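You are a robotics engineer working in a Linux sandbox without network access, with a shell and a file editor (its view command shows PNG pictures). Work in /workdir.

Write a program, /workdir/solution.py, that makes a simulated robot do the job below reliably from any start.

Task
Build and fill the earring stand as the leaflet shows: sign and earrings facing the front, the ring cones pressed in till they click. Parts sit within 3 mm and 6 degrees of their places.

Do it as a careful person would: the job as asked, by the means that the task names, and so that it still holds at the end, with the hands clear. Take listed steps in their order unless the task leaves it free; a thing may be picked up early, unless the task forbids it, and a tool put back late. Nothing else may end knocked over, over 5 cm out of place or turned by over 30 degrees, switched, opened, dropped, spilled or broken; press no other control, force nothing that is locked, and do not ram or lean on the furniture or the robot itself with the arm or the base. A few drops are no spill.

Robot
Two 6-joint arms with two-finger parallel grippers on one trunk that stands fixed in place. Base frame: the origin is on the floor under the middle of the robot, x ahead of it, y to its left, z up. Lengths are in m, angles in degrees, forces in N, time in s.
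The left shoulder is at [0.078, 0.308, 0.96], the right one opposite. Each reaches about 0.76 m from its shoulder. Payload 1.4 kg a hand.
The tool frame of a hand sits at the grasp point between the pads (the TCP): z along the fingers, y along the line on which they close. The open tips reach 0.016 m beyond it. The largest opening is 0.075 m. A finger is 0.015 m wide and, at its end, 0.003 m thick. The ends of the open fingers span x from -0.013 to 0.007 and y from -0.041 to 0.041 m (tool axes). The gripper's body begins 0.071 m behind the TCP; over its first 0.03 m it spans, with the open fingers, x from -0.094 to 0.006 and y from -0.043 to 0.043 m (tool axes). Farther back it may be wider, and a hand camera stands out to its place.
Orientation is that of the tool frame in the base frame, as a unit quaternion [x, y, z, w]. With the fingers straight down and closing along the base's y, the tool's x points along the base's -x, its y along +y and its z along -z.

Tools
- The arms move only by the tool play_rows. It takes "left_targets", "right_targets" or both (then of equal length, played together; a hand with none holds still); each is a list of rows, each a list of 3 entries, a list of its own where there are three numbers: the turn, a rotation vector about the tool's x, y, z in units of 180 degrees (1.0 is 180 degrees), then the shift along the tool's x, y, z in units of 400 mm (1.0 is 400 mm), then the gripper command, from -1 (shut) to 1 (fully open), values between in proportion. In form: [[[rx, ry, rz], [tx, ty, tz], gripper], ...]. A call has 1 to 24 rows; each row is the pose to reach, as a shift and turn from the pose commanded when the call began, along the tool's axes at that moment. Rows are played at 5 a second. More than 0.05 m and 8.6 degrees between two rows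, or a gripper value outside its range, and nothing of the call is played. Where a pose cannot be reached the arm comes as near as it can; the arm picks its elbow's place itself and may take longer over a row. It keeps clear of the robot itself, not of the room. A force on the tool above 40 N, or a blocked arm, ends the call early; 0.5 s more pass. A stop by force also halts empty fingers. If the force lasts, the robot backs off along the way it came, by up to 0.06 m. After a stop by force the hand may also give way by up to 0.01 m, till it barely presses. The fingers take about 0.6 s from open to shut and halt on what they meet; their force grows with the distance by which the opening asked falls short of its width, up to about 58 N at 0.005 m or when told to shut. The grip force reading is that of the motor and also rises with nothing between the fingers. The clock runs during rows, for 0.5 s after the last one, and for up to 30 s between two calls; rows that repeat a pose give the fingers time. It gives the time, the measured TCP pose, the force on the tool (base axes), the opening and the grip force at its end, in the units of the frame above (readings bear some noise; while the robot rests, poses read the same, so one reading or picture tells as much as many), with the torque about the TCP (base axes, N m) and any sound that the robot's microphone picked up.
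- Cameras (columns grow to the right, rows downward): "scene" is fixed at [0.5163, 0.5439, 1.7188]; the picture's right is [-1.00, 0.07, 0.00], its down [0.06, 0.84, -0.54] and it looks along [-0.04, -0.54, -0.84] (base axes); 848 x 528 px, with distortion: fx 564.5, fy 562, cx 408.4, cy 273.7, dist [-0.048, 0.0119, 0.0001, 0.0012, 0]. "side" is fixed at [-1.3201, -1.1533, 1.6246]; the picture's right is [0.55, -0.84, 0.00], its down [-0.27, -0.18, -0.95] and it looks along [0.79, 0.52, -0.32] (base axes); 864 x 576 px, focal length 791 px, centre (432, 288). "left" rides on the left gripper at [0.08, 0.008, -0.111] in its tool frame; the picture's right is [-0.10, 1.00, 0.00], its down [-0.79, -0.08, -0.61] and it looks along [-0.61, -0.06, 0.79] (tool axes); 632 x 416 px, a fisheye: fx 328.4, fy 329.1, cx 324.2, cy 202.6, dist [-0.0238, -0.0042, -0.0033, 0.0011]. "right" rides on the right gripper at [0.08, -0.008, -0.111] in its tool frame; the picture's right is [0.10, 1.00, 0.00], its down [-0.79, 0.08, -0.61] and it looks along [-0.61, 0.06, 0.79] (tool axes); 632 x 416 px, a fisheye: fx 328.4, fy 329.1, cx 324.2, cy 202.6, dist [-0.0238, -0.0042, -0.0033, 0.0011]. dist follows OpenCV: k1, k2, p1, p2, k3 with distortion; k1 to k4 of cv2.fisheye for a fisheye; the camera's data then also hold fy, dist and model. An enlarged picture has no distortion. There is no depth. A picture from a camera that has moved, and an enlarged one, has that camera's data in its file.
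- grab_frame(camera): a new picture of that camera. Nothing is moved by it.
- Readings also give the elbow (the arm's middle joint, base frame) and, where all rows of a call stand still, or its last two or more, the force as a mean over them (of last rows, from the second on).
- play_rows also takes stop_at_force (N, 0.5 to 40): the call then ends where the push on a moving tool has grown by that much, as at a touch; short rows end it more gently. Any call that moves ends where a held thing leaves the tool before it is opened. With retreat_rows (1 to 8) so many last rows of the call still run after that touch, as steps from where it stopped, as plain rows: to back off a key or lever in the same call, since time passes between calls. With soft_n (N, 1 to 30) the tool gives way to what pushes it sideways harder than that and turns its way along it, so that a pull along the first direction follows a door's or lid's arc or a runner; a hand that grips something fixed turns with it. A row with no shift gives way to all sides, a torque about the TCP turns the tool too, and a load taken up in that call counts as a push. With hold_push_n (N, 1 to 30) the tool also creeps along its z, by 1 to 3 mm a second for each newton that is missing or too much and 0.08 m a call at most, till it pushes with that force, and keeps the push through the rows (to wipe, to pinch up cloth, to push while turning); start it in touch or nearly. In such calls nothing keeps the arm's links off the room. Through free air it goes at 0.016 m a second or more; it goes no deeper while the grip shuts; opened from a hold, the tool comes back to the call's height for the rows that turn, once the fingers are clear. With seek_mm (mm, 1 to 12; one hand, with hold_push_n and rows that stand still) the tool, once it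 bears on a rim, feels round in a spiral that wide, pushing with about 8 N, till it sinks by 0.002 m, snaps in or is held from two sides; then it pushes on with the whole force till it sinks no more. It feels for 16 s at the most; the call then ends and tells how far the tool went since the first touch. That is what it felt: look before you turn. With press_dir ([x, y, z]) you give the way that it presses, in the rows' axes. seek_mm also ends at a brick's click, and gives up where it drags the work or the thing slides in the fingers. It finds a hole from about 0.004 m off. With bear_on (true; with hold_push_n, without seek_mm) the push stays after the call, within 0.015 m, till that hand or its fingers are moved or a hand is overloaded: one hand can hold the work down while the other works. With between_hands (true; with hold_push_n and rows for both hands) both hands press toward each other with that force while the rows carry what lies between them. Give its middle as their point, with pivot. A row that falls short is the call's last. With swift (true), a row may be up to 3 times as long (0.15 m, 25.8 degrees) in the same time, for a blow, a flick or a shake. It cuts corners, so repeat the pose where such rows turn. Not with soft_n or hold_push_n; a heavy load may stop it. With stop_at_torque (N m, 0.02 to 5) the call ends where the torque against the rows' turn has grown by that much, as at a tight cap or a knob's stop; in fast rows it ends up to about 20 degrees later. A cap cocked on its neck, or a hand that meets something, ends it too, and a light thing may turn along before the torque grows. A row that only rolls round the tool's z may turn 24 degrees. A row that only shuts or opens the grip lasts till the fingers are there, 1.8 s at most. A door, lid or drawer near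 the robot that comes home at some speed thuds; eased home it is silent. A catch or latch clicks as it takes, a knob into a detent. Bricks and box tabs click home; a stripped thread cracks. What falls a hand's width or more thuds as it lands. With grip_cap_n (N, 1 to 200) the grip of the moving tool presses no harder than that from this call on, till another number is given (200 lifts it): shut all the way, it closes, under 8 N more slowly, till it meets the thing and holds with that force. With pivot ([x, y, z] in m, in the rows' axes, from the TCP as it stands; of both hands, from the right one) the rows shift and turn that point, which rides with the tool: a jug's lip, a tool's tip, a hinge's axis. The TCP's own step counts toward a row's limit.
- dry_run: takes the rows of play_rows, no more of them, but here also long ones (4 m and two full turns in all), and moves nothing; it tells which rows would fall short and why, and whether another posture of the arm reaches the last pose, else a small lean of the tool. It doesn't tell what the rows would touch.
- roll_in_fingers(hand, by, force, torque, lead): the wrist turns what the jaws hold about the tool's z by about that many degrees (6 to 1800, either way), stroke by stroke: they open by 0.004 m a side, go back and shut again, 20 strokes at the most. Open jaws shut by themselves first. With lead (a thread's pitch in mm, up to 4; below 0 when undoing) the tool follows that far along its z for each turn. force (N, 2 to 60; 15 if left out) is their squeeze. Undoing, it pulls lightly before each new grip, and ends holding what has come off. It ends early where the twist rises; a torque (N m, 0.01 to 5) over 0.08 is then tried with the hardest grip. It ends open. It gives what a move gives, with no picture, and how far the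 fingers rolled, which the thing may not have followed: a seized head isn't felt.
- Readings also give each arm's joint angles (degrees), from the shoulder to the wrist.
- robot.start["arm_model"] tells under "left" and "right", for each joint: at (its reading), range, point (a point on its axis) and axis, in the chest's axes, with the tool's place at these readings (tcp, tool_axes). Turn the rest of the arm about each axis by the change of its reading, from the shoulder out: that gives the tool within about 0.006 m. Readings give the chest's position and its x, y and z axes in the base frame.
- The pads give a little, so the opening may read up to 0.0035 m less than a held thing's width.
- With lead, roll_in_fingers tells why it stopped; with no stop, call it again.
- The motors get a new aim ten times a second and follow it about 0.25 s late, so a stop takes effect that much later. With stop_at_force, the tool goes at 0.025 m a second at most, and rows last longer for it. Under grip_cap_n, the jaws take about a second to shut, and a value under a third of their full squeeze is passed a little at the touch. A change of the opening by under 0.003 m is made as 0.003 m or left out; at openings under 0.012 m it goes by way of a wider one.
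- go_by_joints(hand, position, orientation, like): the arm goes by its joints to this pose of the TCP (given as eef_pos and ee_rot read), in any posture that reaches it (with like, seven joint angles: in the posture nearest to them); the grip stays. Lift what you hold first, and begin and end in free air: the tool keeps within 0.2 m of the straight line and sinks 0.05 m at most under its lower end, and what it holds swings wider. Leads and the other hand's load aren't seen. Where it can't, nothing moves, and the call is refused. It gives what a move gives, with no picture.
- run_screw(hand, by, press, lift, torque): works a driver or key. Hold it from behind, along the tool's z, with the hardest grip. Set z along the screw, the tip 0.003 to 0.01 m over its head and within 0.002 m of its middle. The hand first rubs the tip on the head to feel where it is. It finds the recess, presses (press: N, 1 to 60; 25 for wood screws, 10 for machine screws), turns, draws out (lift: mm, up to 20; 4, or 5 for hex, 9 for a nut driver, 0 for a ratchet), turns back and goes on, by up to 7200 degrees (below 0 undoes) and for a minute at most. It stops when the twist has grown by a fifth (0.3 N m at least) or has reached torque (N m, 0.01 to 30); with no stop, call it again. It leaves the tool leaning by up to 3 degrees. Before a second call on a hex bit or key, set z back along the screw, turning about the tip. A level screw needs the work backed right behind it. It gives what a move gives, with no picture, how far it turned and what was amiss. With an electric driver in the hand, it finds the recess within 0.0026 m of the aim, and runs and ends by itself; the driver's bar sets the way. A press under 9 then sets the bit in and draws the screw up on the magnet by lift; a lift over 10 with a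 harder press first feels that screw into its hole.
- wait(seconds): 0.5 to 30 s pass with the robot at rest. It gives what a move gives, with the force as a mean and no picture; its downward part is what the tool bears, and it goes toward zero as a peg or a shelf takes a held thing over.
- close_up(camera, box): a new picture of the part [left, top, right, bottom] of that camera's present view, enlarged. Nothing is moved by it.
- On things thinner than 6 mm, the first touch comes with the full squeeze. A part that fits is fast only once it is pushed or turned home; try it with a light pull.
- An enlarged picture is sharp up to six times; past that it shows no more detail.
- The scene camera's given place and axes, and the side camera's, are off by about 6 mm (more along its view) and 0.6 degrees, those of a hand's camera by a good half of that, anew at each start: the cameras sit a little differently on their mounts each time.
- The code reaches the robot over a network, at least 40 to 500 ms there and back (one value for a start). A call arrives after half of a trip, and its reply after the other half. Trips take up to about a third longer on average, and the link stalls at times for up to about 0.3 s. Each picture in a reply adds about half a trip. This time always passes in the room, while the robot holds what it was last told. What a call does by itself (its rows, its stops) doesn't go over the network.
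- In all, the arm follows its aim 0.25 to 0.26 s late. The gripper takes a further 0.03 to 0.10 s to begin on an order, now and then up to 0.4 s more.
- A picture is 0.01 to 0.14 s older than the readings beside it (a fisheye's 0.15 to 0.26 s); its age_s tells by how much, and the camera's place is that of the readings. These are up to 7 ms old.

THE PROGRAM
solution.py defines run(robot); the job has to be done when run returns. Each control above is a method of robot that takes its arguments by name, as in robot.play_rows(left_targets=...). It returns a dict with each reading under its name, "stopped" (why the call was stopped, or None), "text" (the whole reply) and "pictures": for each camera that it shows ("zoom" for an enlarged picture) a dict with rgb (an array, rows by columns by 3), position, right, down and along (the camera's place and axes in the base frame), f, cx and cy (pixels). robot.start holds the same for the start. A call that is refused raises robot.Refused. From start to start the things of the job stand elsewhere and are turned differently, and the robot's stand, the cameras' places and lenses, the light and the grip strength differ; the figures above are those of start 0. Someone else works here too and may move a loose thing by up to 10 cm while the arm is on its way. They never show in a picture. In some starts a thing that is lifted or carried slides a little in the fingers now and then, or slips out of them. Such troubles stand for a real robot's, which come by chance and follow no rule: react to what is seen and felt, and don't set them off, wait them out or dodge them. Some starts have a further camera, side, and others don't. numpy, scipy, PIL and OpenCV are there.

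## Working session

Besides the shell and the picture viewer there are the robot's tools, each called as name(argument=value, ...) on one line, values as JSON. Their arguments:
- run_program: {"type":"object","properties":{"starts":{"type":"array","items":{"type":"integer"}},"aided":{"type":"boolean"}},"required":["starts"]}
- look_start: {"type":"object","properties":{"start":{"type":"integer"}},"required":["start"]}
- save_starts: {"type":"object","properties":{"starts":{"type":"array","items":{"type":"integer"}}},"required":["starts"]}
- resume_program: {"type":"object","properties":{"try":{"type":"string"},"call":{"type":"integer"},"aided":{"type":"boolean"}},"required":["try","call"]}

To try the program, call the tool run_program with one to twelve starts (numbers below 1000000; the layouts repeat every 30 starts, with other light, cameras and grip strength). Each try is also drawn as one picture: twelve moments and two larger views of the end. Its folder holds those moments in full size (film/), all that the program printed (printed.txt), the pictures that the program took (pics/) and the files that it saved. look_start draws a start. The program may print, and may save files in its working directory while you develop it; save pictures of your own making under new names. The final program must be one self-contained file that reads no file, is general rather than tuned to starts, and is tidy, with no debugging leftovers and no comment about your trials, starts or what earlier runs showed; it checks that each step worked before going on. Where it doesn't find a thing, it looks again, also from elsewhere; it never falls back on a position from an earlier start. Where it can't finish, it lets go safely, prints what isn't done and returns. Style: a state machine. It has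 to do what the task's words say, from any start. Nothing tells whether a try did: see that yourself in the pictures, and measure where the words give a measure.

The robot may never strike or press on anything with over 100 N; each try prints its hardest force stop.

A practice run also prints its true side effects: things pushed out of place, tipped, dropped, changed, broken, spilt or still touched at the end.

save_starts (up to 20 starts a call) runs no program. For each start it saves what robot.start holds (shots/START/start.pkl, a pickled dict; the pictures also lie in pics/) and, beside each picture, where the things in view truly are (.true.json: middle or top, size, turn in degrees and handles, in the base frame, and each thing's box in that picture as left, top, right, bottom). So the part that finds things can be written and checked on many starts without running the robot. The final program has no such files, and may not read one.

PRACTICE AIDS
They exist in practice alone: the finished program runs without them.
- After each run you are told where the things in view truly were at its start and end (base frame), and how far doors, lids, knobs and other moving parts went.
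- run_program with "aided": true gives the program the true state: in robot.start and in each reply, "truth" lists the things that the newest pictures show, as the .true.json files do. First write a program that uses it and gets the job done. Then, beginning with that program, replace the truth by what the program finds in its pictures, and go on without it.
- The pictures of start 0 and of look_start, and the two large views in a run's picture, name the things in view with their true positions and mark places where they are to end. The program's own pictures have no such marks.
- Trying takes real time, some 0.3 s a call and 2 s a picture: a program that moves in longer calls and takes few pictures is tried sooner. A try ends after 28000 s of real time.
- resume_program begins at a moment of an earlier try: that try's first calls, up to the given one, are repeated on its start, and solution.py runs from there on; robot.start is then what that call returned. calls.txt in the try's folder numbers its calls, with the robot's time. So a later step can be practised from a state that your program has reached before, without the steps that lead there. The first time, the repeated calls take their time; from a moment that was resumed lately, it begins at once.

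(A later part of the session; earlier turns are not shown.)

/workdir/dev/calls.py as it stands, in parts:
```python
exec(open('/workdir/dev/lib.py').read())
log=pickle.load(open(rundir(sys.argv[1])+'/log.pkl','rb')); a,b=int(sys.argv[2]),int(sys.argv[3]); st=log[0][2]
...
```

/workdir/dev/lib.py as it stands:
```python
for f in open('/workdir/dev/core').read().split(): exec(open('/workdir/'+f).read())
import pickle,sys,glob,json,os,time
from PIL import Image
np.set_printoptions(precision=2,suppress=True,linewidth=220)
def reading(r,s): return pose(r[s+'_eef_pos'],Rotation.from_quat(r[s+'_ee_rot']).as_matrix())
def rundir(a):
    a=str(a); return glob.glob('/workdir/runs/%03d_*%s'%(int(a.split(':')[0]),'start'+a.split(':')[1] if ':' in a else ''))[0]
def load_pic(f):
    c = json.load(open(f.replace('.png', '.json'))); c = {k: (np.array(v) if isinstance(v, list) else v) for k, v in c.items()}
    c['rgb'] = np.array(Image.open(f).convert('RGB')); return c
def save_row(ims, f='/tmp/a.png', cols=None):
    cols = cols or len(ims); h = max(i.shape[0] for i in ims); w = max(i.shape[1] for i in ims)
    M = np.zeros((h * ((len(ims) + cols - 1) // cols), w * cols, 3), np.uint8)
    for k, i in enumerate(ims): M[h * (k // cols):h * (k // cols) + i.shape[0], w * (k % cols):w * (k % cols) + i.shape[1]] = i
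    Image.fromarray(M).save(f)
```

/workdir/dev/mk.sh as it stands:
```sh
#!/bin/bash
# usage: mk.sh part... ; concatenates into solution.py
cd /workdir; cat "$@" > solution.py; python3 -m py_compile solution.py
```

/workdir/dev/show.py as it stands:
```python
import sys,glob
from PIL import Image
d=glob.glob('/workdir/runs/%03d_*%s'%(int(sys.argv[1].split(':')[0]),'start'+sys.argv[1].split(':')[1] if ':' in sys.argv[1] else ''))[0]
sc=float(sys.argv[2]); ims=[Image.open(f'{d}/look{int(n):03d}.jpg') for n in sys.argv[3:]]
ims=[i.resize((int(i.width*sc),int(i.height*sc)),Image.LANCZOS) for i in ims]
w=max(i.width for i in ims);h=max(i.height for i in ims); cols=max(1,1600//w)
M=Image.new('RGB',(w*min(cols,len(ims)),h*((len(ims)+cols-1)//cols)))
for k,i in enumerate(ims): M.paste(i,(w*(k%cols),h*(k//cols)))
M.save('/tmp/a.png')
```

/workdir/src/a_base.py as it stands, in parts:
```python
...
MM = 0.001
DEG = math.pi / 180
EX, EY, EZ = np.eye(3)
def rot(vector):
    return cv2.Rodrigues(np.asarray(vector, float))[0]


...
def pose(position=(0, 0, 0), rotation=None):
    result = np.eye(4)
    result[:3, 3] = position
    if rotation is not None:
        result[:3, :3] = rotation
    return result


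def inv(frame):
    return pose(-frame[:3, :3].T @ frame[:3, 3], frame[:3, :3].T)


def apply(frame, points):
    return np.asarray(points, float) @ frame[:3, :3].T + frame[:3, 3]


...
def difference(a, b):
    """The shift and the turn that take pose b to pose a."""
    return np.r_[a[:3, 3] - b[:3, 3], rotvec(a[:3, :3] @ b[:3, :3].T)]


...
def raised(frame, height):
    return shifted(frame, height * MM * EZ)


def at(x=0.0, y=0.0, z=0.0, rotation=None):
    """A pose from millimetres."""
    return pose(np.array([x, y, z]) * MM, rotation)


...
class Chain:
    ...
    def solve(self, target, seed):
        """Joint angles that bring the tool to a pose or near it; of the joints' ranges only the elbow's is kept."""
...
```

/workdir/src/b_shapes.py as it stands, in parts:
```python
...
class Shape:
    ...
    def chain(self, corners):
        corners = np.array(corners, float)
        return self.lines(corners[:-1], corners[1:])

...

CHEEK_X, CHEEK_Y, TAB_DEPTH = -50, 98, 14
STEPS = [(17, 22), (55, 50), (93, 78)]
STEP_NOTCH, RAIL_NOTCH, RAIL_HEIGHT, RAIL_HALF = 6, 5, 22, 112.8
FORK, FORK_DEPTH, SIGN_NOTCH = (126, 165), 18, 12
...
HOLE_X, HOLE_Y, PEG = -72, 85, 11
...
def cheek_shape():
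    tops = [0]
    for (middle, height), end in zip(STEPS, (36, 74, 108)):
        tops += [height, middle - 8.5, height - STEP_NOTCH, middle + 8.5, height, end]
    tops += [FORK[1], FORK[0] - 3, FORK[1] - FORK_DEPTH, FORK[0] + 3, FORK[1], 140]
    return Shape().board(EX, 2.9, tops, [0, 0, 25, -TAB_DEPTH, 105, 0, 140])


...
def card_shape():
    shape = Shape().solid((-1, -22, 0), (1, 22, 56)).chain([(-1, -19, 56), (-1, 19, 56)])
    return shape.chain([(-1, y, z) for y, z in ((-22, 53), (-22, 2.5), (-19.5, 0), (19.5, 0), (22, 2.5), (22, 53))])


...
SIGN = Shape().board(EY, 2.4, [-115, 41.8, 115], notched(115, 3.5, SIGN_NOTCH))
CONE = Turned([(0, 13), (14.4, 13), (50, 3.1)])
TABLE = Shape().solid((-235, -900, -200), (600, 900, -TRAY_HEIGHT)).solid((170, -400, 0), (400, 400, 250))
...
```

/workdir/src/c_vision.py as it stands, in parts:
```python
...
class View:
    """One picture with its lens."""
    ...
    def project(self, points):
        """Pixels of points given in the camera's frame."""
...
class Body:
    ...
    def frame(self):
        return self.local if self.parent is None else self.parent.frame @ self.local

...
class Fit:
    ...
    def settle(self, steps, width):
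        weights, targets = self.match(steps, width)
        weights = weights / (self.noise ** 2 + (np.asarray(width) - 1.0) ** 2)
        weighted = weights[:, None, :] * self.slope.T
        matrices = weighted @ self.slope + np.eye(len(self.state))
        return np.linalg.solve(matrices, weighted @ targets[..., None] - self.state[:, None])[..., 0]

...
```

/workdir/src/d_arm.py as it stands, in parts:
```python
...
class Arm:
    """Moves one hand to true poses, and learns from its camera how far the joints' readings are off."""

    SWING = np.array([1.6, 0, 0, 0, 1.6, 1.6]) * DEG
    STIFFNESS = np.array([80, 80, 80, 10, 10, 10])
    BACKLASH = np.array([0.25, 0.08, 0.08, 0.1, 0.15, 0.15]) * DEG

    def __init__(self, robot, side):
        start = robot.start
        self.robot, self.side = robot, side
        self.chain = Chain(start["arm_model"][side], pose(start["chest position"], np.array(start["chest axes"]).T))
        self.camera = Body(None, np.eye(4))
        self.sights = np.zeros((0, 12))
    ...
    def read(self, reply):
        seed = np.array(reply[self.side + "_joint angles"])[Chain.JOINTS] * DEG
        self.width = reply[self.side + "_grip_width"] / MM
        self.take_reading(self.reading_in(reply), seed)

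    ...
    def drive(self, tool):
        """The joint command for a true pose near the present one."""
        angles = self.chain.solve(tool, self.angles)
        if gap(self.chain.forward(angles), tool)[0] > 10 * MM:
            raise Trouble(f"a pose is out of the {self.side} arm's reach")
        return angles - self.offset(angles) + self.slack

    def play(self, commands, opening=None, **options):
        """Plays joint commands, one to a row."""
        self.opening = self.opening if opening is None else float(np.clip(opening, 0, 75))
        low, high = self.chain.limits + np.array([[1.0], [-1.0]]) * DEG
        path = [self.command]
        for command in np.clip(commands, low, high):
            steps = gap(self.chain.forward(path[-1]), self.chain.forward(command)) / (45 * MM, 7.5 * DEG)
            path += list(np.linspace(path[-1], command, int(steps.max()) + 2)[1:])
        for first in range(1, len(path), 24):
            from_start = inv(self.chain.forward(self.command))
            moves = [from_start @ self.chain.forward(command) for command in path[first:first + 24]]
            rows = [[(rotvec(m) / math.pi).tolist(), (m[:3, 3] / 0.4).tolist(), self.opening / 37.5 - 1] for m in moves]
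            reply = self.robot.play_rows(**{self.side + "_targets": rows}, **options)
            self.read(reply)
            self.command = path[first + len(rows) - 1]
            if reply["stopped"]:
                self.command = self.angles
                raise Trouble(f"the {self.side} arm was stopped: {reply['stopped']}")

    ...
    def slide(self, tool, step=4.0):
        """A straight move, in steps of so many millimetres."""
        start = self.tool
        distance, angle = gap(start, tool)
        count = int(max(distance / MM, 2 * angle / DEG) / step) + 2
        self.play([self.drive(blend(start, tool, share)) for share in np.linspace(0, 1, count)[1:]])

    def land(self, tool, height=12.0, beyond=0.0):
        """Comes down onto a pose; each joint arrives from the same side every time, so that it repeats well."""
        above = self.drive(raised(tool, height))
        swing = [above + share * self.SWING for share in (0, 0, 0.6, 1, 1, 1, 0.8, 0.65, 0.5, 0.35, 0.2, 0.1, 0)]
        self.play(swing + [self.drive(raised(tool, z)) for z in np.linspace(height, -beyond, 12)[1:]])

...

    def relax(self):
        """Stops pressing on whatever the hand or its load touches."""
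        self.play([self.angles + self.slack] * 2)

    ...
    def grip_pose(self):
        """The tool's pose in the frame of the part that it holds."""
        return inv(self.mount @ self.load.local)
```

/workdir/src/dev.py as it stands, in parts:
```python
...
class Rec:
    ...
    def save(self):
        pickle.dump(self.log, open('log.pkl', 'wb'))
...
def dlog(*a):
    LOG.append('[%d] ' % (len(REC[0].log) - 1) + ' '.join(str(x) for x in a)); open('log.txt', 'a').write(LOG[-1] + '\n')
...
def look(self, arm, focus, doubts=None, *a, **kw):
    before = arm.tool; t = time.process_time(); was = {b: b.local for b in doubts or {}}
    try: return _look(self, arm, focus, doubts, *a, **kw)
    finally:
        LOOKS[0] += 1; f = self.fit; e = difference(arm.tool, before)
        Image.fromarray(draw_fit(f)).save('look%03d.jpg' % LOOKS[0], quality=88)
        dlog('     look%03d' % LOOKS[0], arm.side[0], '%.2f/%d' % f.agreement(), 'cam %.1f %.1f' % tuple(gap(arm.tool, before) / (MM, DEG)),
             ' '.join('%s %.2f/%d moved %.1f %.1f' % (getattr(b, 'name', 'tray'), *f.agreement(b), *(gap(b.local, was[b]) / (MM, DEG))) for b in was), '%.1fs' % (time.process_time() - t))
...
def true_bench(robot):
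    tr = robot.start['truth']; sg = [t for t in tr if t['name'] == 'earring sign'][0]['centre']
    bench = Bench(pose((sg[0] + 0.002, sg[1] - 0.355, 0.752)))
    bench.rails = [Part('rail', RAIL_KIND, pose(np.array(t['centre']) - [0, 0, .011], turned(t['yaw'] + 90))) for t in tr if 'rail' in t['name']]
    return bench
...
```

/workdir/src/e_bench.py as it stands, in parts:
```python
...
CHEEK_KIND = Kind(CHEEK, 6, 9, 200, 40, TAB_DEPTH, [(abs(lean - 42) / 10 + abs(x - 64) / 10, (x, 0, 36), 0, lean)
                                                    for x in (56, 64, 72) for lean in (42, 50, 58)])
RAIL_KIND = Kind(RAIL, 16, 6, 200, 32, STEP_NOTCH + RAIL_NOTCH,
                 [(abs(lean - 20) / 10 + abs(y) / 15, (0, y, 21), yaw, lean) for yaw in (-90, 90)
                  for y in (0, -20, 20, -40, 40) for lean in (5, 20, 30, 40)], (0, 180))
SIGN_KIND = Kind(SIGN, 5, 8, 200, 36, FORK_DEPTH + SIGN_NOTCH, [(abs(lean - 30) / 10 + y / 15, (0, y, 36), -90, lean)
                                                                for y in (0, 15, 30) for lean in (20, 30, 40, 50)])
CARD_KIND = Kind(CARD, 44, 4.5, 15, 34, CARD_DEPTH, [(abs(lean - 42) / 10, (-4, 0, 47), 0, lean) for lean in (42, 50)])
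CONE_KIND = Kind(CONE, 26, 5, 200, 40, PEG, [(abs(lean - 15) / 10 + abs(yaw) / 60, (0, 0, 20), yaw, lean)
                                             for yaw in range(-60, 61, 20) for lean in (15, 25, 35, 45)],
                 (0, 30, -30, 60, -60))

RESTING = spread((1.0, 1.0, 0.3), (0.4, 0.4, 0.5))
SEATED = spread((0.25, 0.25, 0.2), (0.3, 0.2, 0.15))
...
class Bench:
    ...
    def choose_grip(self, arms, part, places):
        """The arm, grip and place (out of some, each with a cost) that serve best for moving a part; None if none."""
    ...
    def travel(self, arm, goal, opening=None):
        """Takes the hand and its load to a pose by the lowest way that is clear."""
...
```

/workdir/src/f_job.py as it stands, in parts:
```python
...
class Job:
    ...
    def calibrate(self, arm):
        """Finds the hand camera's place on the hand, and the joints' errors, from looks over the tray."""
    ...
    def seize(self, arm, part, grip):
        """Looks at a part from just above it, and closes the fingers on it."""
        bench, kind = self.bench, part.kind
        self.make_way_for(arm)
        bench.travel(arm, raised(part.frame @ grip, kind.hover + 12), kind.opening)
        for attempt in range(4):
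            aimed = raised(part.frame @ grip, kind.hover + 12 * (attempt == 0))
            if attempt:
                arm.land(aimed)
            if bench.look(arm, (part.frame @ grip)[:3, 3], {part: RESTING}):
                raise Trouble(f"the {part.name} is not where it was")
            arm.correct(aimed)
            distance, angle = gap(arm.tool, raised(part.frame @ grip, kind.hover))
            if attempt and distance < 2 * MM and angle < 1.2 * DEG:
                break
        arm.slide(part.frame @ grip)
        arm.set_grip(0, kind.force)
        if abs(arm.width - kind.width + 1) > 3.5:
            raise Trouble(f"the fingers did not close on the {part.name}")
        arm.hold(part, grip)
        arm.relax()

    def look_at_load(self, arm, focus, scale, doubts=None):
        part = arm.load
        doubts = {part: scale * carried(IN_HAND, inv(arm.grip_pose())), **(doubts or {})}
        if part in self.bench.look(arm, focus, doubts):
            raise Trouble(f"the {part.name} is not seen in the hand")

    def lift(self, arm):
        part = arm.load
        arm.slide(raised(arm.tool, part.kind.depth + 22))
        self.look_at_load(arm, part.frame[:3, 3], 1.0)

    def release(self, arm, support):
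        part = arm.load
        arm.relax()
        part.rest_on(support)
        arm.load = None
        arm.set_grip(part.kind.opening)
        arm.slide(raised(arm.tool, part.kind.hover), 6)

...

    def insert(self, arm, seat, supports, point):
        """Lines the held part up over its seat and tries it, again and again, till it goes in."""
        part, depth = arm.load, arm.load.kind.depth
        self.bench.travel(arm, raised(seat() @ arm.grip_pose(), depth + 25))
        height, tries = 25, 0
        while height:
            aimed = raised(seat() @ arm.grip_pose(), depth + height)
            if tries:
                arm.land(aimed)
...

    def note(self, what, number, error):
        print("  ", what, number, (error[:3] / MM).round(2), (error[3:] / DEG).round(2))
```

View /tmp/a.png

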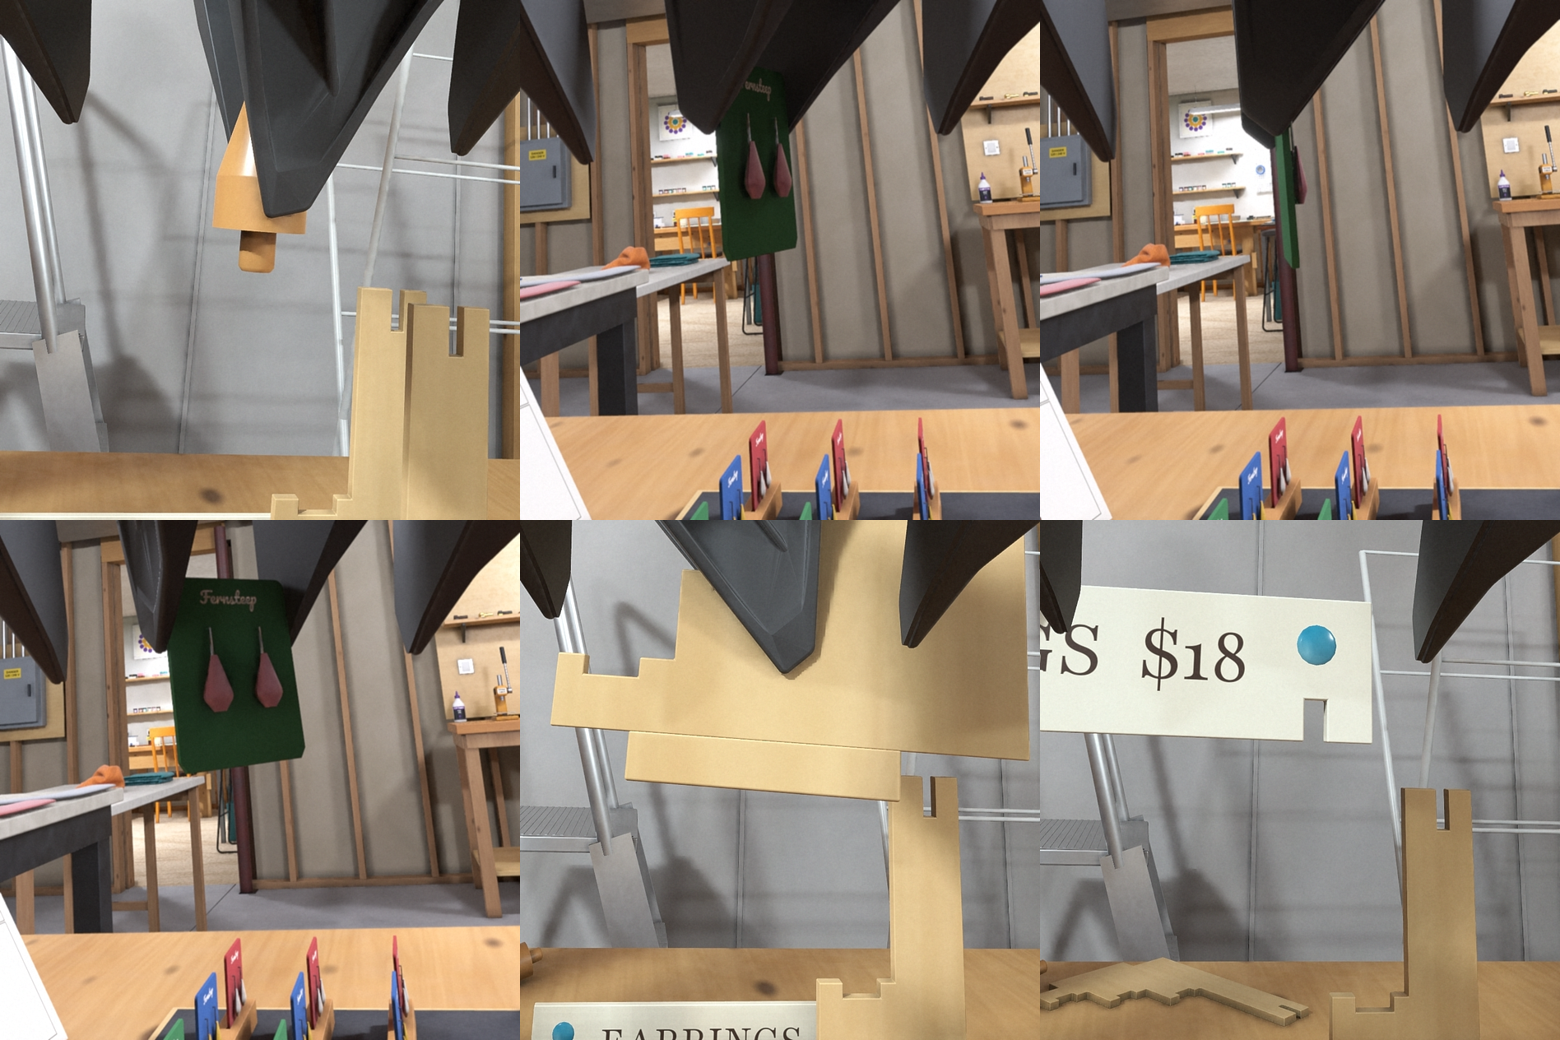

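```bash
cd /workdir; cat > /tmp/t.py <<'E'
exec(open('/workdir/dev/lib.py').read())
d=rundir(15); S=pickle.load(open(d+'/side.pkl','rb'))
def rect(n,k,u,off,us,zs,sc,plane=None):
    _,pf,cf,_=S[k]; v=View(load_pic(d+'/pics/%03d_zoom.png'%n))
    if u is None:
        e=apply(inv(pf),cf[:3,3]); u=np.cross(EZ,e); u/=np.linalg.norm(u)
    U=np.arange(*us,1/sc); Z=np.arange(zs[1],zs[0],-1/sc)
    P=(U[None,:,None]*u+Z[:,None,None]*EZ+off)*MM
    px=v.project(apply(inv(cf)@pf,P.reshape(-1,3))).reshape(len(Z),len(U),2)
    im=cv2.remap(v.rgb,px.astype(np.float32),None,cv2.INTER_CUBIC).clip(0,255).astype(np.uint8); h=len(Z)
    for x in range(us[0],us[1],10): X=int((x-us[0])*sc); cv2.line(im,(X,h-20),(X,h),(255,0,0),1); cv2.putText(im,str(x),(X-8,h-24),0,0.35,(255,0,0),1)
    for z in range(zs[0],zs[1],10): Y=int((zs[1]-z)*sc); cv2.line(im,(0,Y),(20,Y),(255,0,0),1); cv2.putText(im,str(z),(22,Y+3),0,0.35,(255,0,0),1)
    return im
a=rect(42,0,None,np.zeros(3),(-20,30),(-20,50),10); b=rect(84,3,EY,-EX,(-30,40),(-10,60),10); c=rect(146,5,EY,-2.4*EX,(-120,-80),(-10,60),10)
e=rect(116,4,EX,-2.9*EY,(-10,150),(-20,40),10)
Image.fromarray(np.vstack([np.hstack([a,b,c]),e])).save('/tmp/a.png')
E
python3 /tmp/t.py
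```

```text
(no output)
```

View /tmp/a.png

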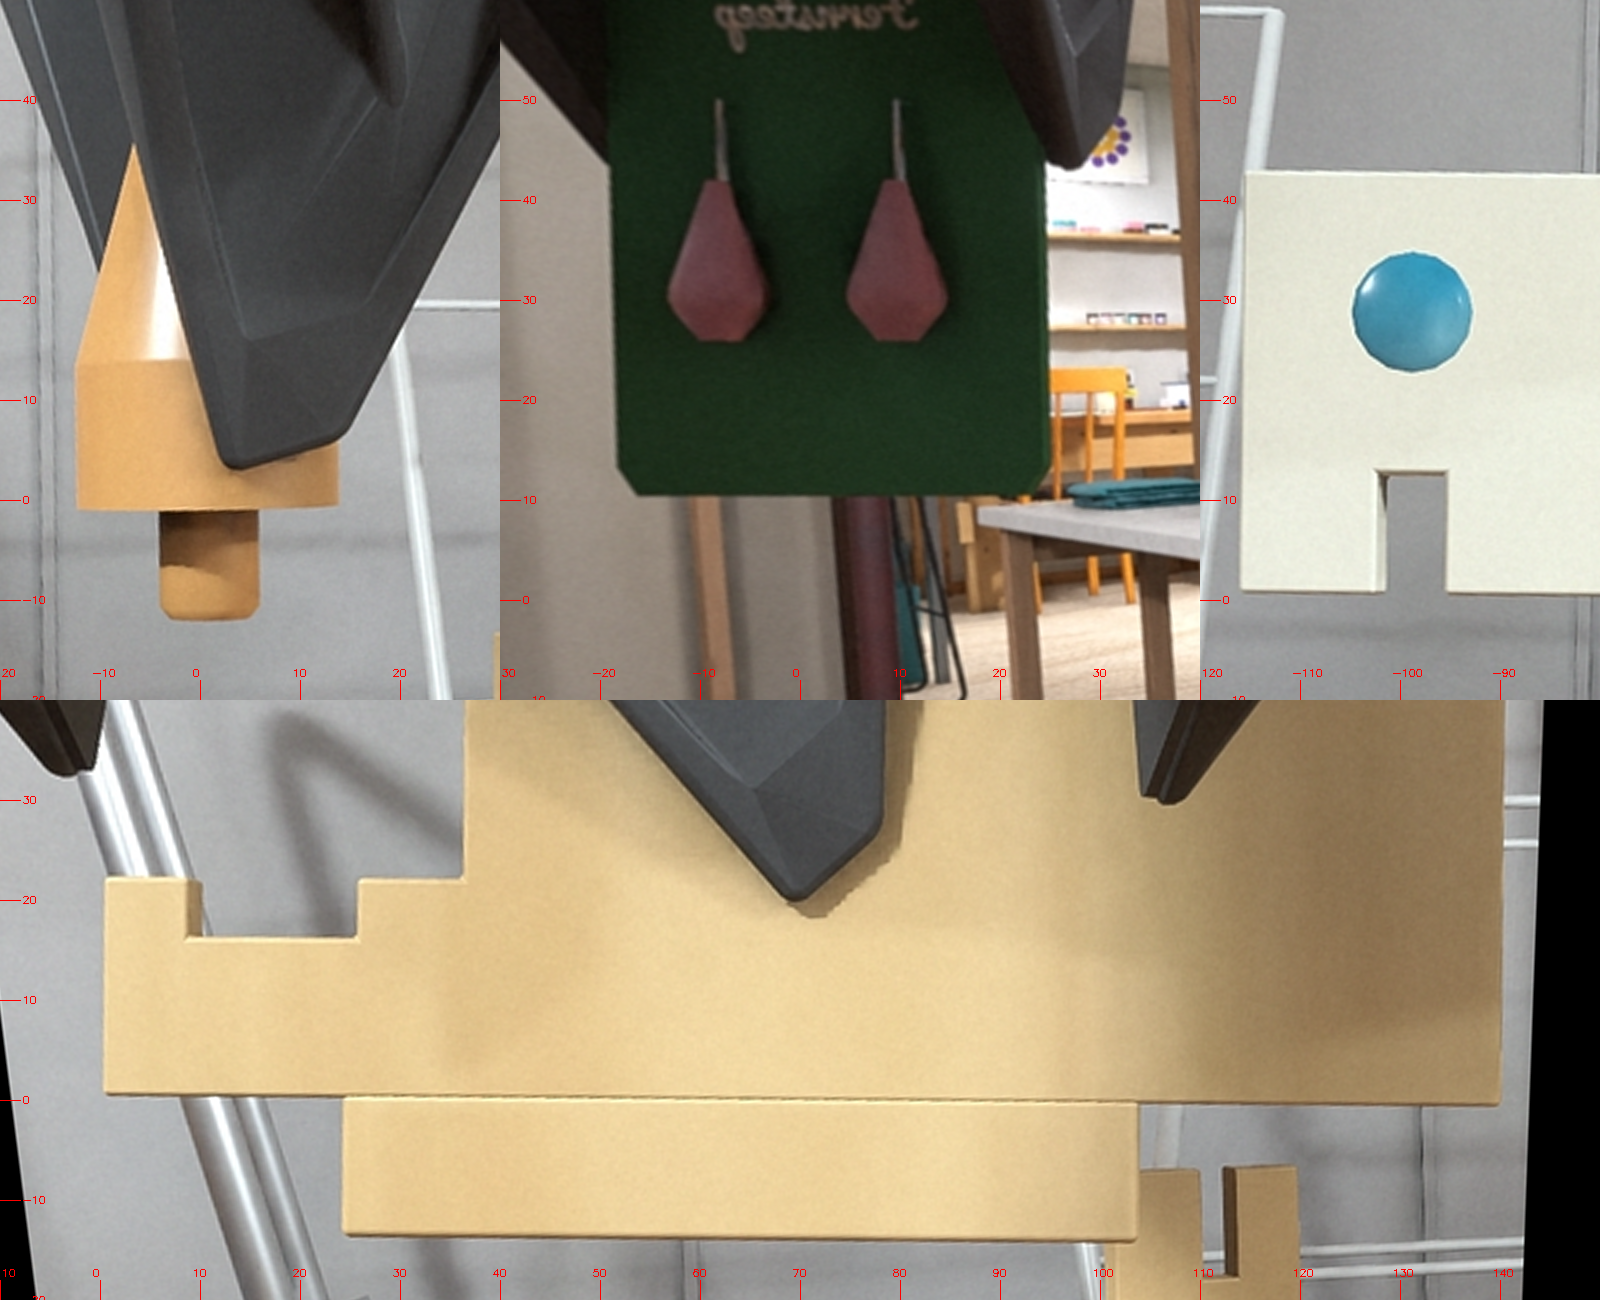

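```bash
cd /workdir; grep ' T ' runs/014_start4/log.txt | cut -c1-330 | head -10; grep -B1 ' T ' runs/014_start4/log.txt | grep look | head -10; python3 dev/show.py 14 1.25 10 13
```

```text
[42] T 0 land [-3.  -2.5 -0.1] [-6.3  3.7  0.4] | y [-8.   2.9 -8. ] [-5.3  5.4  0.4] | x [ 2.9  2.4 -6.4] [-1.4  2.6  0.6] | down [ -0.1  -0.8 -13.2] [-1.4  1.2 -0.1] | seen [  3.3  -0.  -12.4] [-1.5  1.1  0.1]
[57] T 1 land [-3.2  2.1 -0.9] [ 5.9  3.7 -0.1] | y [-10.   -4.7  -7.3] [ 5.   5.2 -1.2] | x [ 4.5  1.5 -2.9] [-0.   1.6  1.4] | down [  1.5  -0.3 -11.7] [-0.8  1.  -0.1] | seen [  2.8   0.2 -11.7] [-0.7  1.   0.1]
[71] T 2 land [-4.7 -1.8 -0.9] [-6.2  4.3  0.4] | y [-12.4   2.7  -9.2] [-5.5  6.   0.2] | x [ 4.9  2.4 -2.7] [-1.4  1.1  1.3] | down [  1.6  -0.6 -10. ] [-1.3  1.2  0.1] | seen [ 2.8  0.2 -9.9] [-1.3  1.3  0.2]
[86] T 3 land [-3.5  1.5 -0.4] [6.  3.9 0. ] | y [-10.3  -4.9  -7.4] [ 5.1  5.4 -1.1] | x [ 4.8  1.6 -3.1] [0.1 1.6 1.4] | down [  1.6   0.  -12. ] [-0.6  1.1  0. ] | seen [  2.7   0.4 -11.8] [-0.4  1.1  0.2]
[100] T 4 land [-3.3 -1.6 -0.9] [-6.1  4.   0.4] | y [-7.8  2.5 -8.6] [-5.8  5.3  0.4] | x [ 4.8  2.4 -6.6] [-1.5  2.2  0.8] | down [  2.9   0.8 -13.1] [-1.   1.   0.2] | seen [  3.5   0.3 -12.4] [-0.9  1.1  0.2]
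[114] T 5 land [-4.3  3.1 -0.5] [5.9 4.2 0.2] | y [-11.5  -5.3  -7.5] [ 4.5  5.6 -1.2] | x [ 4.   0.1 -0.9] [-0.1  1.5  1.9] | down [ 1.2 -0.6 -8.5] [-0.8  1.1  0.2] | seen [ 3.2  0.4 -8.4] [-0.8  1.2  0.4]
[128] T 6 land [-3.2 -3.   0.1] [-6.2  3.8  0.4] | y [-7.6  3.1 -5.5] [-5.1  5.   0.5] | x [ 4.8  2.3 -2.6] [-1.2  1.9  1. ] | down [  1.1  -1.  -11.9] [-1.5  1.2 -0. ] | seen [  2.9   0.1 -12. ] [-1.5  1.3  0.1]
[143] T 7 land [-3.4  2.3 -1. ] [ 6.1  4.  -0.1] | y [-9.4 -4.6 -7.2] [ 4.9  5.3 -1.2] | x [ 4.6  2.  -3.5] [0.2 1.7 1.5] | down [  1.8  -0.  -12.7] [-0.6  1.   0. ] | seen [  2.8   0.3 -12.3] [-0.3  1.   0.1]
[157] T 8 land [-3.  -3.9  0.2] [-6.3  3.7  0.3] | y [-8.4  3.2 -7.6] [-4.9  5.2  0.6] | x [ 4.4  2.3 -4.7] [-1.   2.1  0.9] | down [  1.6  -0.6 -12.7] [-1.   0.9  0.1] | seen [  3.5   0.3 -12.3] [-0.9  1.   0.2]
[172] T 9 land [-3.7  1.9 -1.9] [5.8 3.9 0.1] | y [-10.1  -4.6  -7.3] [ 5.2  5.2 -1.1] | x [ 4.6  1.  -1. ] [0.1 1.5 1.7] | down [ 1.8  0.3 -8.2] [-0.3  0.6  0.1] | seen [ 2.9  0.4 -8.1] [-0.2  0.7  0.2]
[42]      look009 l 0.70/700 cam 2.9 0.4 cheek 0.70/170 moved 0.2 0.1 base 0.74/217 moved 0.3 0.2 0.2s
[57]      look012 l 0.70/680 cam 1.1 0.1 cheek 0.71/171 moved 0.2 0.1 base 0.74/218 moved 0.2 0.2 0.2s
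[71]      look015 l 0.70/700 cam 1.4 0.1 cheek 0.70/172 moved 0.1 0.1 base 0.75/211 moved 0.1 0.2 0.2s
[86]      look018 l 0.69/676 cam 0.9 0.2 cheek 0.71/171 moved 0.2 0.2 base 0.74/215 moved 0.2 0.2 0.2s
[100]      look021 l 0.70/687 cam 0.9 0.3 cheek 0.70/169 moved 0.1 0.1 base 0.75/211 moved 0.2 0.3 0.2s
[114]      look024 l 0.69/689 cam 1.7 0.1 cheek 0.68/174 moved 0.3 0.2 base 0.76/217 moved 0.5 0.3 0.2s
[128]      look027 l 0.70/700 cam 1.9 0.2 cheek 0.71/169 moved 0.2 0.2 base 0.74/216 moved 0.2 0.3 0.2s
[143]      look030 l 0.69/676 cam 0.7 0.3 cheek 0.71/169 moved 0.1 0.1 base 0.74/219 moved 0.3 0.2 0.2s
[157]      look033 l 0.70/689 cam 1.8 0.2 cheek 0.71/169 moved 0.2 0.1 base 0.75/209 moved 0.3 0.3 0.2s
[172]      look036 l 0.69/685 cam 0.9 0.2 cheek 0.70/174 moved 0.3 0.2 base 0.74/214 moved 0.2 0.3 0.2s
```

```bash
cd /workdir; python3 - <<'E'
import re
def sub(f,a,b,n=1):
    s=open(f).read(); assert a in s,(f,a); open(f,'w').write(s.replace(a,b,n))
sub('src/b_shapes.py','CHEEK_X, CHEEK_Y, TAB_DEPTH = -50, 98, 14','CHEEK_X, CHEEK_Y, TAB_DEPTH = -49, 98, 14')
sub('src/b_shapes.py','[0, 0, 25, -TAB_DEPTH, 105, 0, 140]','[0, 0, 24, -TAB_DEPTH, 104, 0, 140]')
sub('src/b_shapes.py','((-22, 53), (-22, 2.5), (-19.5, 0), (19.5, 0), (22, 2.5), (22, 53))','((-22, 53), (-22, 3), (-20, 0), (20, 0), (22, 3), (22, 53))')
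sub('src/b_shapes.py','(14.4, 13)','(15, 13)')
s=open('src/d_arm.py').read()
a=s.index('    def land(self'); b=s.index('    def relax(self')
s=s[:a]+'''    def settle(self, tool):
        """Goes to a pose close by and shakes the joints' friction out there."""
        self.slide(tool)
        self.play([self.command + share * self.SHAKE for share in (1, 1, -0.8, -0.8, 0.6, 0.6, -0.4, -0.4, 0.2, 0.2, 0)])

    def correct(self, aimed, gain=1.0):
        """Allows for how far the tool has ended from the aimed pose."""
        error = np.linalg.solve(self.chain.jacobian(self.angles)[1], difference(self.tool, aimed))
        self.slack = np.clip(self.slack - gain * error, -3 * DEG, 3 * DEG)

    def push(self, frame, point, force, rows):
        """Leads the load toward a pose, in which it would push with a point of it and a force (N)."""
        tool = frame @ self.grip_pose()
        jacobian = self.chain.jacobian(self.chain.solve(tool, self.angles))[1]
        torques = jacobian.T @ np.r_[force, np.cross(apply(frame, point) - tool[:3, 3], force)]
        command = self.drive(tool) + torques / self.STIFFNESS
        self.play(list(np.linspace(self.command, command, rows + 1)[1:]) + [command])

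'''+s[b:]
s=s.replace("    SWING = np.array([1.6, 0, 0, 0, 1.6, 1.6]) * DEG\n","    SHAKE = np.array([0.6, 0.6, -0.6, 0.6, -0.6, 0.6]) * DEG\n")
s=s.replace('''            self.read(reply)
            self.command = path''','''            self.read(reply)
            self.heard = reply["text"]
            self.command = path''')
open('src/d_arm.py','w').write(s)
s=open('src/f_job.py').read()
s=s.replace("                arm.land(aimed)\n            if bench.look","                arm.settle(aimed)\n            if bench.look")
a=s.index('    def insert(self'); b=s.index('    def note(self')
s=s[:a]+'''    def insert(self, arm, seat, supports, side=1):
        """Sets the held part down tilted beside its seat, slides it till it catches, rights it and presses it home."""
        part, fit = arm.load, arm.load.kind.fit
        sweeps = [(way * [1, side, 1], *rest) for way, *rest in fit.sweeps]

        def stage(height, beside, tilted):
            shift = height * EZ - sum(way * offset for way, offset, _, _ in beside)
            turn = sum((np.cross(EZ, way) * tilt * DEG for way, _, tilt, _ in tilted), np.zeros(3))
            return seat() @ pose(fit.point + shift * MM, rot(turn)) @ pose(-fit.point)

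        def push(frame, lateral, down, rows, what):
            arm.push(frame, fit.point, seat()[:3, :3] @ (lateral - down * EZ), rows)
            self.note(what, 0, difference(inv(seat()) @ part.frame @ pose(fit.point), pose(fit.point)))

        height = part.kind.depth
        self.bench.travel(arm, stage(height + 22, sweeps, sweeps) @ arm.grip_pose())
        for attempt in range(5):
            aimed = stage(height + (7 if attempt else 22), sweeps, sweeps) @ arm.grip_pose()
            arm.settle(aimed)
            self.look_at_load(arm, apply(seat(), fit.point), 0.4, supports)
            arm.correct(aimed, 0.9)
            error = difference(part.frame @ pose(fit.point), stage(height + 7, sweeps, sweeps) @ pose(fit.point))
            self.note("hover", attempt, error)
            if attempt and np.abs(error[:2]).max() < 1.2 * MM and np.abs(error[3:]).max() < 0.8 * DEG:
                break
        push(stage(height, sweeps, sweeps), 0 * EX, 0, 4, "near")
        push(stage(height, sweeps, sweeps), 0 * EX, fit.down, 3, "touch")
        for index, (way, _, _, drop) in enumerate(sweeps):
            push(stage(height, sweeps[index + 1:], sweeps[index:]), way * fit.lateral, fit.down, 12, "slid")
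            height -= drop
            push(stage(height, sweeps[index + 1:], sweeps[index + 1:]), way * fit.lateral / 2, fit.down, 7, "level")
        push(seat(), 0 * EX, fit.down, 5, "down")
        arm.push(seat(), fit.middle, -fit.press * EZ, 6)
        self.look_at_load(arm, apply(seat(), fit.point), 0.6, supports)
        self.note("pressed", 0, difference(inv(seat()) @ part.frame @ pose(fit.middle), pose(fit.middle)))

'''+s[b:]
open('src/f_job.py','w').write(s)
s=open('src/e_bench.py').read()
s=s.replace('''RESTING = spread''','''

class Seating:
    def __init__(self, point, middle, down, lateral, press, sweeps):
        self.point, self.middle = np.array(point) * MM, np.array(middle) * MM
        self.down, self.lateral, self.press, self.sweeps = down, lateral, press, sweeps


CHEEK_KIND.fit = Seating((104, 0, -TAB_DEPTH), (64, 0, 0), 2.5, 3.5, 6, [(EY, 3, 6, 6), (EX, 3.5, 4, 4)])
RAIL_KIND.fit = Seating((0, 0, 0), (0, 0, 0), 2.5, 3.0, 5, [(EX, 3, 4, 6), (EY, 3, 0, 3)])
SIGN_KIND.fit = Seating((0, 0, 0), (0, 0, 0), 2.0, 2.5, 4, [(EX, 3, 8, 18), (EY, 3, 0, 6)])
CARD_KIND.fit = Seating((0, 0, 0), (0, 0, 0), 1.5, 1.5, 3, [(EX, 3, 8, 5)])
CONE_KIND.fit = Seating((0, 0, -PEG), (0, 0, 0), 2.5, 3.0, 20, [(EX, 3, 8, 3)])

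RESTING = spread''')
open('src/e_bench.py','w').write(s)
E
cat > dev/e10.py <<'E'
def experiment(robot):
    job=Job(robot); b=job.bench=true_bench(robot)
    for arm in job.arms[::-1]: job.calibrate(arm)
    def do(part,seat,sup,trials=1):
        got=b.choose_grip(job.arms,part,[(0,seat())])
        if got is None: dlog('NO GRIP',part.name); return
        arm,grip,_=got; dlog('=====',part.name,arm.side,grip[:3,3]/MM,grip[:3,2])
        job.seize(arm,part,grip); job.lift(arm)
        for t in range(trials):
            if t: arm.relax(); arm.slide(raised(arm.tool,part.kind.depth+20))
            job.insert(arm,seat,sup,(-1)**t)
        dlog(arm.heard[:200] if part.kind is CONE_KIND else '')
        job.release(arm,b.base)
        b.look(arm,part.frame[:3,3],{part:RESTING,b.base:RESTING*.4}); job.note('final',0,difference(part.frame,seat()))
    for cheek,side in zip(b.cheeks,(-1,1)): do(cheek,lambda: b.base.frame@at(CHEEK_X,side*CHEEK_Y),{b.base:RESTING*.5},2)
    def span(x,z):
        r,l=(apply(c.frame,np.array([x,0,z])*MM) for c in b.cheeks); y=(l-r)/np.linalg.norm(l-r); xx=np.cross(y,b.base.frame[:3,2]); xx/=np.linalg.norm(xx)
        return pose((l+r)/2,np.column_stack([xx,y,np.cross(xx,y)]))
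    sup={b.base:RESTING*.5,**{c:SEATED for c in b.cheeks}}
    rails=[b.rails[i] for i in (0,2,1)]
    for rail,(x,z) in zip(rails,STEPS[::-1]): do(rail,lambda: span(x,z-STEP_NOTCH-RAIL_NOTCH),sup,2)
    do(b.sign,lambda: span(FORK[0],FORK[1]-FORK_DEPTH-SIGN_NOTCH),sup,2)
E
dev/mk.sh $(cat dev/core) src/dev.py dev/e10.py
```

```text
(no output)
```

run_program(starts=[4], aided=true)

```text
start 4: the program ran to its end; ended at 595 s after 275 calls; force stops 0; side effects: none; picture: runs/016_start4/film.png
truly, at the start (base frame, m): stepped cheek middle [0.438, 0.14, 0.843], turned -90.0 degrees; stepped cheek middle [0.438, 0.195, 0.843], turned -90.0 degrees; slotted card rail middle [0.225, 0.243, 0.763], turned 74.0 degrees; slotted card rail middle [0.275, -0.05, 0.763], turned -90.0 degrees; slotted card rail middle [0.279, -0.337, 0.763], turned 85.0 degrees; earring sign middle [0.425, 0.305, 0.777], turned 0.0 degrees; red earring card middle [0.372, -0.389, 0.783], turned -90.0 degrees; blue earring card middle [0.372, -0.317, 0.783], turned -90.0 degrees; green earring card middle [0.372, -0.245, 0.783], turned -90.0 degrees; green earring card middle [0.427, -0.245, 0.783], turned -90.0 degrees; red earring card middle [0.427, -0.389, 0.783], turned -90.0 degrees; blue earring card middle [0.427, -0.317, 0.783], turned -90.0 degrees; blue earring card middle [0.482, -0.317, 0.783], turned -90.0 degrees; green earring card middle [0.482, -0.245, 0.783], turned -90.0 degrees; red earring card middle [0.482, -0.389, 0.783], turned -90.0 degrees; ring cone middle [0.405, 0.25, 0.787], turned -90.0 degrees
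truly, at the end (base frame, m): stepped cheek middle [0.448, -0.148, 0.847], turned -90.0 degrees; stepped cheek middle [0.448, 0.048, 0.847], turned -90.0 degrees; slotted card rail middle [0.306, 0.027, 0.76], turned 91.0 degrees; slotted card rail middle [0.275, -0.05, 0.763], turned -90.0 degrees; slotted card rail middle [0.279, -0.337, 0.763], turned 85.0 degrees; earring sign middle [0.425, 0.305, 0.777], turned 0.0 degrees; red earring card middle [0.372, -0.389, 0.783], turned -90.0 degrees; blue earring card middle [0.372, -0.317, 0.783], turned -90.0 degrees; green earring card middle [0.372, -0.245, 0.783], turned -90.0 degrees; green earring card middle [0.427, -0.245, 0.783], turned -90.0 degrees; red earring card middle [0.427, -0.389, 0.783], turned -90.0 degrees; blue earring card middle [0.427, -0.317, 0.783], turned -90.0 degrees; blue earring card middle [0.482, -0.317, 0.783], turned -90.0 degrees; green earring card middle [0.482, -0.245, 0.783], turned -90.0 degrees; red earring card middle [0.482, -0.389, 0.783], turned -90.0 degrees; ring cone middle [0.405, 0.25, 0.787], turned -90.0 degrees
line 1137, in run
    try: experiment(robot)
         ~~~~~~~~~~^^^^^^^
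  File "solution.py", line 1160, in experiment
    for rail,(x,z) in zip(rails,STEPS[::-1]): do(rail,lambda: span(x,z-STEP_NOTCH-RAIL_NOTCH),sup,2)
                                              ~~^^^^^^^^^^^^^^^^^^^^^^^^^^^^^^^^^^^^^^^^^^^^^^^^^^^^
  File "solution.py", line 1147, in do
    job.seize(arm,part,grip); job.lift(arm)
    ~~~~~~~~~^^^^^^^^^^^^^^^
  File "solution.py", line 1010, in seize
    raise Trouble(f"the fingers did not close on the {part.name}")
<run_path>.Trouble: the fingers did not close on the rail
```

```bash
cd /workdir; grep -v ' look' runs/016_start4/log.txt | cut -c1-120
```

```text
[12] ===== cheek right [64.  0. 36.] [ 0.85  0.   -0.53]
[36]    hover 0 [-3.44  2.13 10.68] [0.62 1.98 0.2 ]
[40]    hover 1 [-1.39 -2.1  -0.57] [-0.15 -0.03  0.01]
[44]    hover 2 [ 0.87  0.18 -0.08] [ 0.2  -0.44  0.03]
[45]    near 0 [-2.73 -3.94 15.32] [-6.02  3.92 -0.19]
[46]    touch 0 [-3.84 -3.31 13.64] [-6.17  4.23  0.12]
[47]    slid 0 [-10.19   3.61   7.21] [-5.69  5.65  1.16]
[48]    level 0 [-7.14  1.7   6.49] [-0.85  4.95  1.01]
[49]    slid 0 [ 4.12 -1.71 10.52] [ 0.02  3.52 -0.36]
[50]    level 0 [1.68 0.4  3.56] [0.37 0.43 0.01]
[51]    down 0 [1.19 0.24 1.02] [ 0.26  0.07 -0.05]
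[54]    pressed 0 [ 1.64 -0.35  2.53] [ 0.05  0.48 -0.43]
[61]    hover 0 [-0.56  1.5  14.25] [-0.    0.34  0.15]
[65]    hover 1 [-2.46 -1.73 -1.46] [-0.15  0.16  0.19]
[69]    hover 2 [ 0.42 -1.06  0.03] [-0.05 -0.02 -0.07]
[70]    near 0 [-0.46  3.79 19.28] [ 6.18  3.56 -0.07]
[71]    touch 0 [-10.42   0.91   7.49] [ 5.44  5.67 -0.09]
[72]    slid 0 [-9.68 -2.95  7.07] [ 5.15  5.52 -0.26]
[73]    level 0 [-7.63 -2.59  7.86] [-0.02  4.67 -0.37]
[74]    slid 0 [ 3.58 -2.2  10.88] [-0.17  3.35 -0.88]
[75]    level 0 [ 2.6  -0.57  4.82] [ 0.31 -0.15 -0.44]
[76]    down 0 [ 1.92 -0.26  3.42] [ 0.14 -0.53 -0.41]
[79]    pressed 0 [ 3.03 -0.03  2.25] [ 0.26 -0.56 -0.1 ]
[79] 
[84]    final 0 [3.84 0.62 3.93] [-0.21 -1.3  -0.43]
[84] ===== cheek left [64.  0. 36.] [ 0.67  0.   -0.74]
[107]    hover 0 [-1.06  0.73 13.52] [ 0.31  0.3  -0.1 ]
[111]    hover 1 [ 0.24  2.57 -0.73] [-0.07 -1.79  0.74]
[115]    hover 2 [ 1.42 -1.11 -0.61] [ 0.08 -0.67  0.11]
[119]    hover 3 [-0.27  1.15 -0.67] [0.2  0.11 0.08]
[120]    near 0 [-2.58 -4.39 18.8 ] [-6.44  3.61 -0.08]
[121]    touch 0 [-12.39   0.36   8.66] [-5.41  5.66 -0.39]
[122]    slid 0 [-11.89   3.21   8.12] [-5.44  5.55 -0.02]
[123]    level 0 [-11.6    2.2    5.83] [-0.19  5.69 -0.02]
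[124]    slid 0 [2.88 2.81 9.48] [-0.12  3.4   0.59]
[125]    level 0 [1.06 0.26 0.8 ] [-0.68  0.33  0.19]
[126]    down 0 [-0.39 -0.72 -0.1 ] [-0.45  0.17 -0.09]
[129]    pressed 0 [2.61 0.22 0.15] [ 0.03 -0.51  0.17]
[136]    hover 0 [-0.83 -1.91 14.26] [-0.22  0.25 -0.36]
[140]    hover 1 [0.72 0.67 2.3 ] [-0.08 -0.15  0.14]
[141]    near 0 [-2.97  1.06 17.63] [5.58 3.78 0.09]
[142]    touch 0 [-5.91  3.15 13.65] [6.1  4.39 0.05]
[143]    slid 0 [-10.22  -3.6    8.5 ] [ 5.32  5.28 -0.72]
[144]    level 0 [-9.6  -2.47  7.45] [ 0.4   4.79 -0.73]
[145]    slid 0 [3.65 1.76 9.81] [-0.17  3.36  0.64]
[146]    level 0 [2.8  0.41 2.02] [-0.28  0.12  0.29]
[147]    down 0 [ 1.81 -0.25  0.95] [-0.35 -0.15  0.14]
[150]    pressed 0 [2.87 0.26 0.02] [-0.04 -0.59  0.44]
[150] 
[155]    final 0 [ 1.05 -0.7   0.2 ] [ 0.01 -0.1   0.4 ]
[155] ===== rail right [ 0.  0. 21.] [ 0.    0.5  -0.87]
[185]    hover 0 [-71.14  80.48  15.7 ] [-2.2  -0.55 -4.83]
[190]    hover 1 [-64.98  63.54   1.46] [ 0.42  0.89 -5.01]
[194]    hover 2 [-65.58  62.93  -9.64] [-0.31  2.14 -5.06]
[198]    hover 3 [-64.93  63.71 -11.28] [-0.29  2.13 -5.1 ]
[202]    hover 4 [-66.41  63.71 -11.3 ] [-0.2   2.26 -4.94]
[203]    near 0 [-68.15  62.34   4.76] [ 0.21  5.9  -4.92]
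[204]    touch 0 [-71.93  58.74  -3.23] [-0.85  6.99 -4.85]
[205]    slid 0 [-46.32  56.08  -5.03] [-0.53  2.26 -4.88]
[206]    level 0 [-55.04  56.52 -11.14] [-0.68  0.78 -4.43]
[207]    slid 0 [-65.36  78.27  -8.96] [ 2.23  2.02 -3.51]
[208]    level 0 [-69.17  70.95 -13.85] [ 0.91  3.15 -3.86]
[209]    down 0 [-72.82  59.93 -20.58] [-1.49  3.82 -4.63]
[212]    pressed 0 [-74.99  55.94 -26.62] [-3.38  4.54 -4.42]
[222]    hover 0 [-67.94  41.74  11.6 ] [ 0.55  1.41 -4.39]
[226]    hover 1 [-67.51  39.22  -4.54] [-0.59  1.57 -4.25]
[230]    hover 2 [-68.61  39.83  -5.03] [-0.79  1.47 -4.13]
[234]    hover 3 [-67.31  40.76  -2.58] [ 0.79  1.35 -4.54]
[238]    hover 4 [-68.52  39.61  -4.39] [-0.7   1.55 -4.1 ]
[239]    near 0 [-70.34  44.05  10.08] [-0.23  5.15 -4.2 ]
[240]    touch 0 [-74.77  40.96   0.82] [-1.05  6.16 -4.14]
[241]    slid 0 [-50.14  39.67   2.63] [-0.73  1.71 -4.09]
[242]    level 0 [-60.75  38.14  -8.32] [-1.2   0.79 -3.89]
[243]    slid 0 [-76.62  19.6  -11.63] [-4.47  3.91 -5.14]
[244]    level 0 [-73.96  26.26 -12.44] [-3.16  3.11 -4.81]
[245]    down 0 [-72.81  35.76 -13.19] [-1.43  2.46 -4.19]
[248]    pressed 0 [-76.16  31.34 -19.54] [-3.58  3.76 -4.08]
[248] 
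[253]    final 0 [-145.     74.65  -27.63] [-4.28  6.5  -4.03]
[253] ===== rail right [ 0.  0. 21.] [ 0.    0.34 -0.94]
[275] Traceback (most recent call last):
  File "solution.py", line 1137, in run
    try: experiment(robot)
         ~~~~~~~~~~^^^^^^^
  File "solution.py", line 1160, in experiment
    for rail,(x,z) in zip(rails,STEPS[::-1]): do(rail,lambda: span(x,z-STEP_NOTCH-RAIL_NOTCH),sup,2)
                                              ~~^^^^^^^^^^^^^^^^^^^^^^^^^^^^^^^^^^^^^^^^^^^^^^^^^^^^
  File "solution.py", line 1147, in do
    job.seize(arm,part,grip); job.lift(arm)
    ~~~~~~~~~^^^^^^^^^^^^^^^
  File "solution.py", line 1010, in seize
    raise Trouble(f"the fingers did not close on the {part.name}")
<run_path>.Trouble: the fingers did not close on the rail
```

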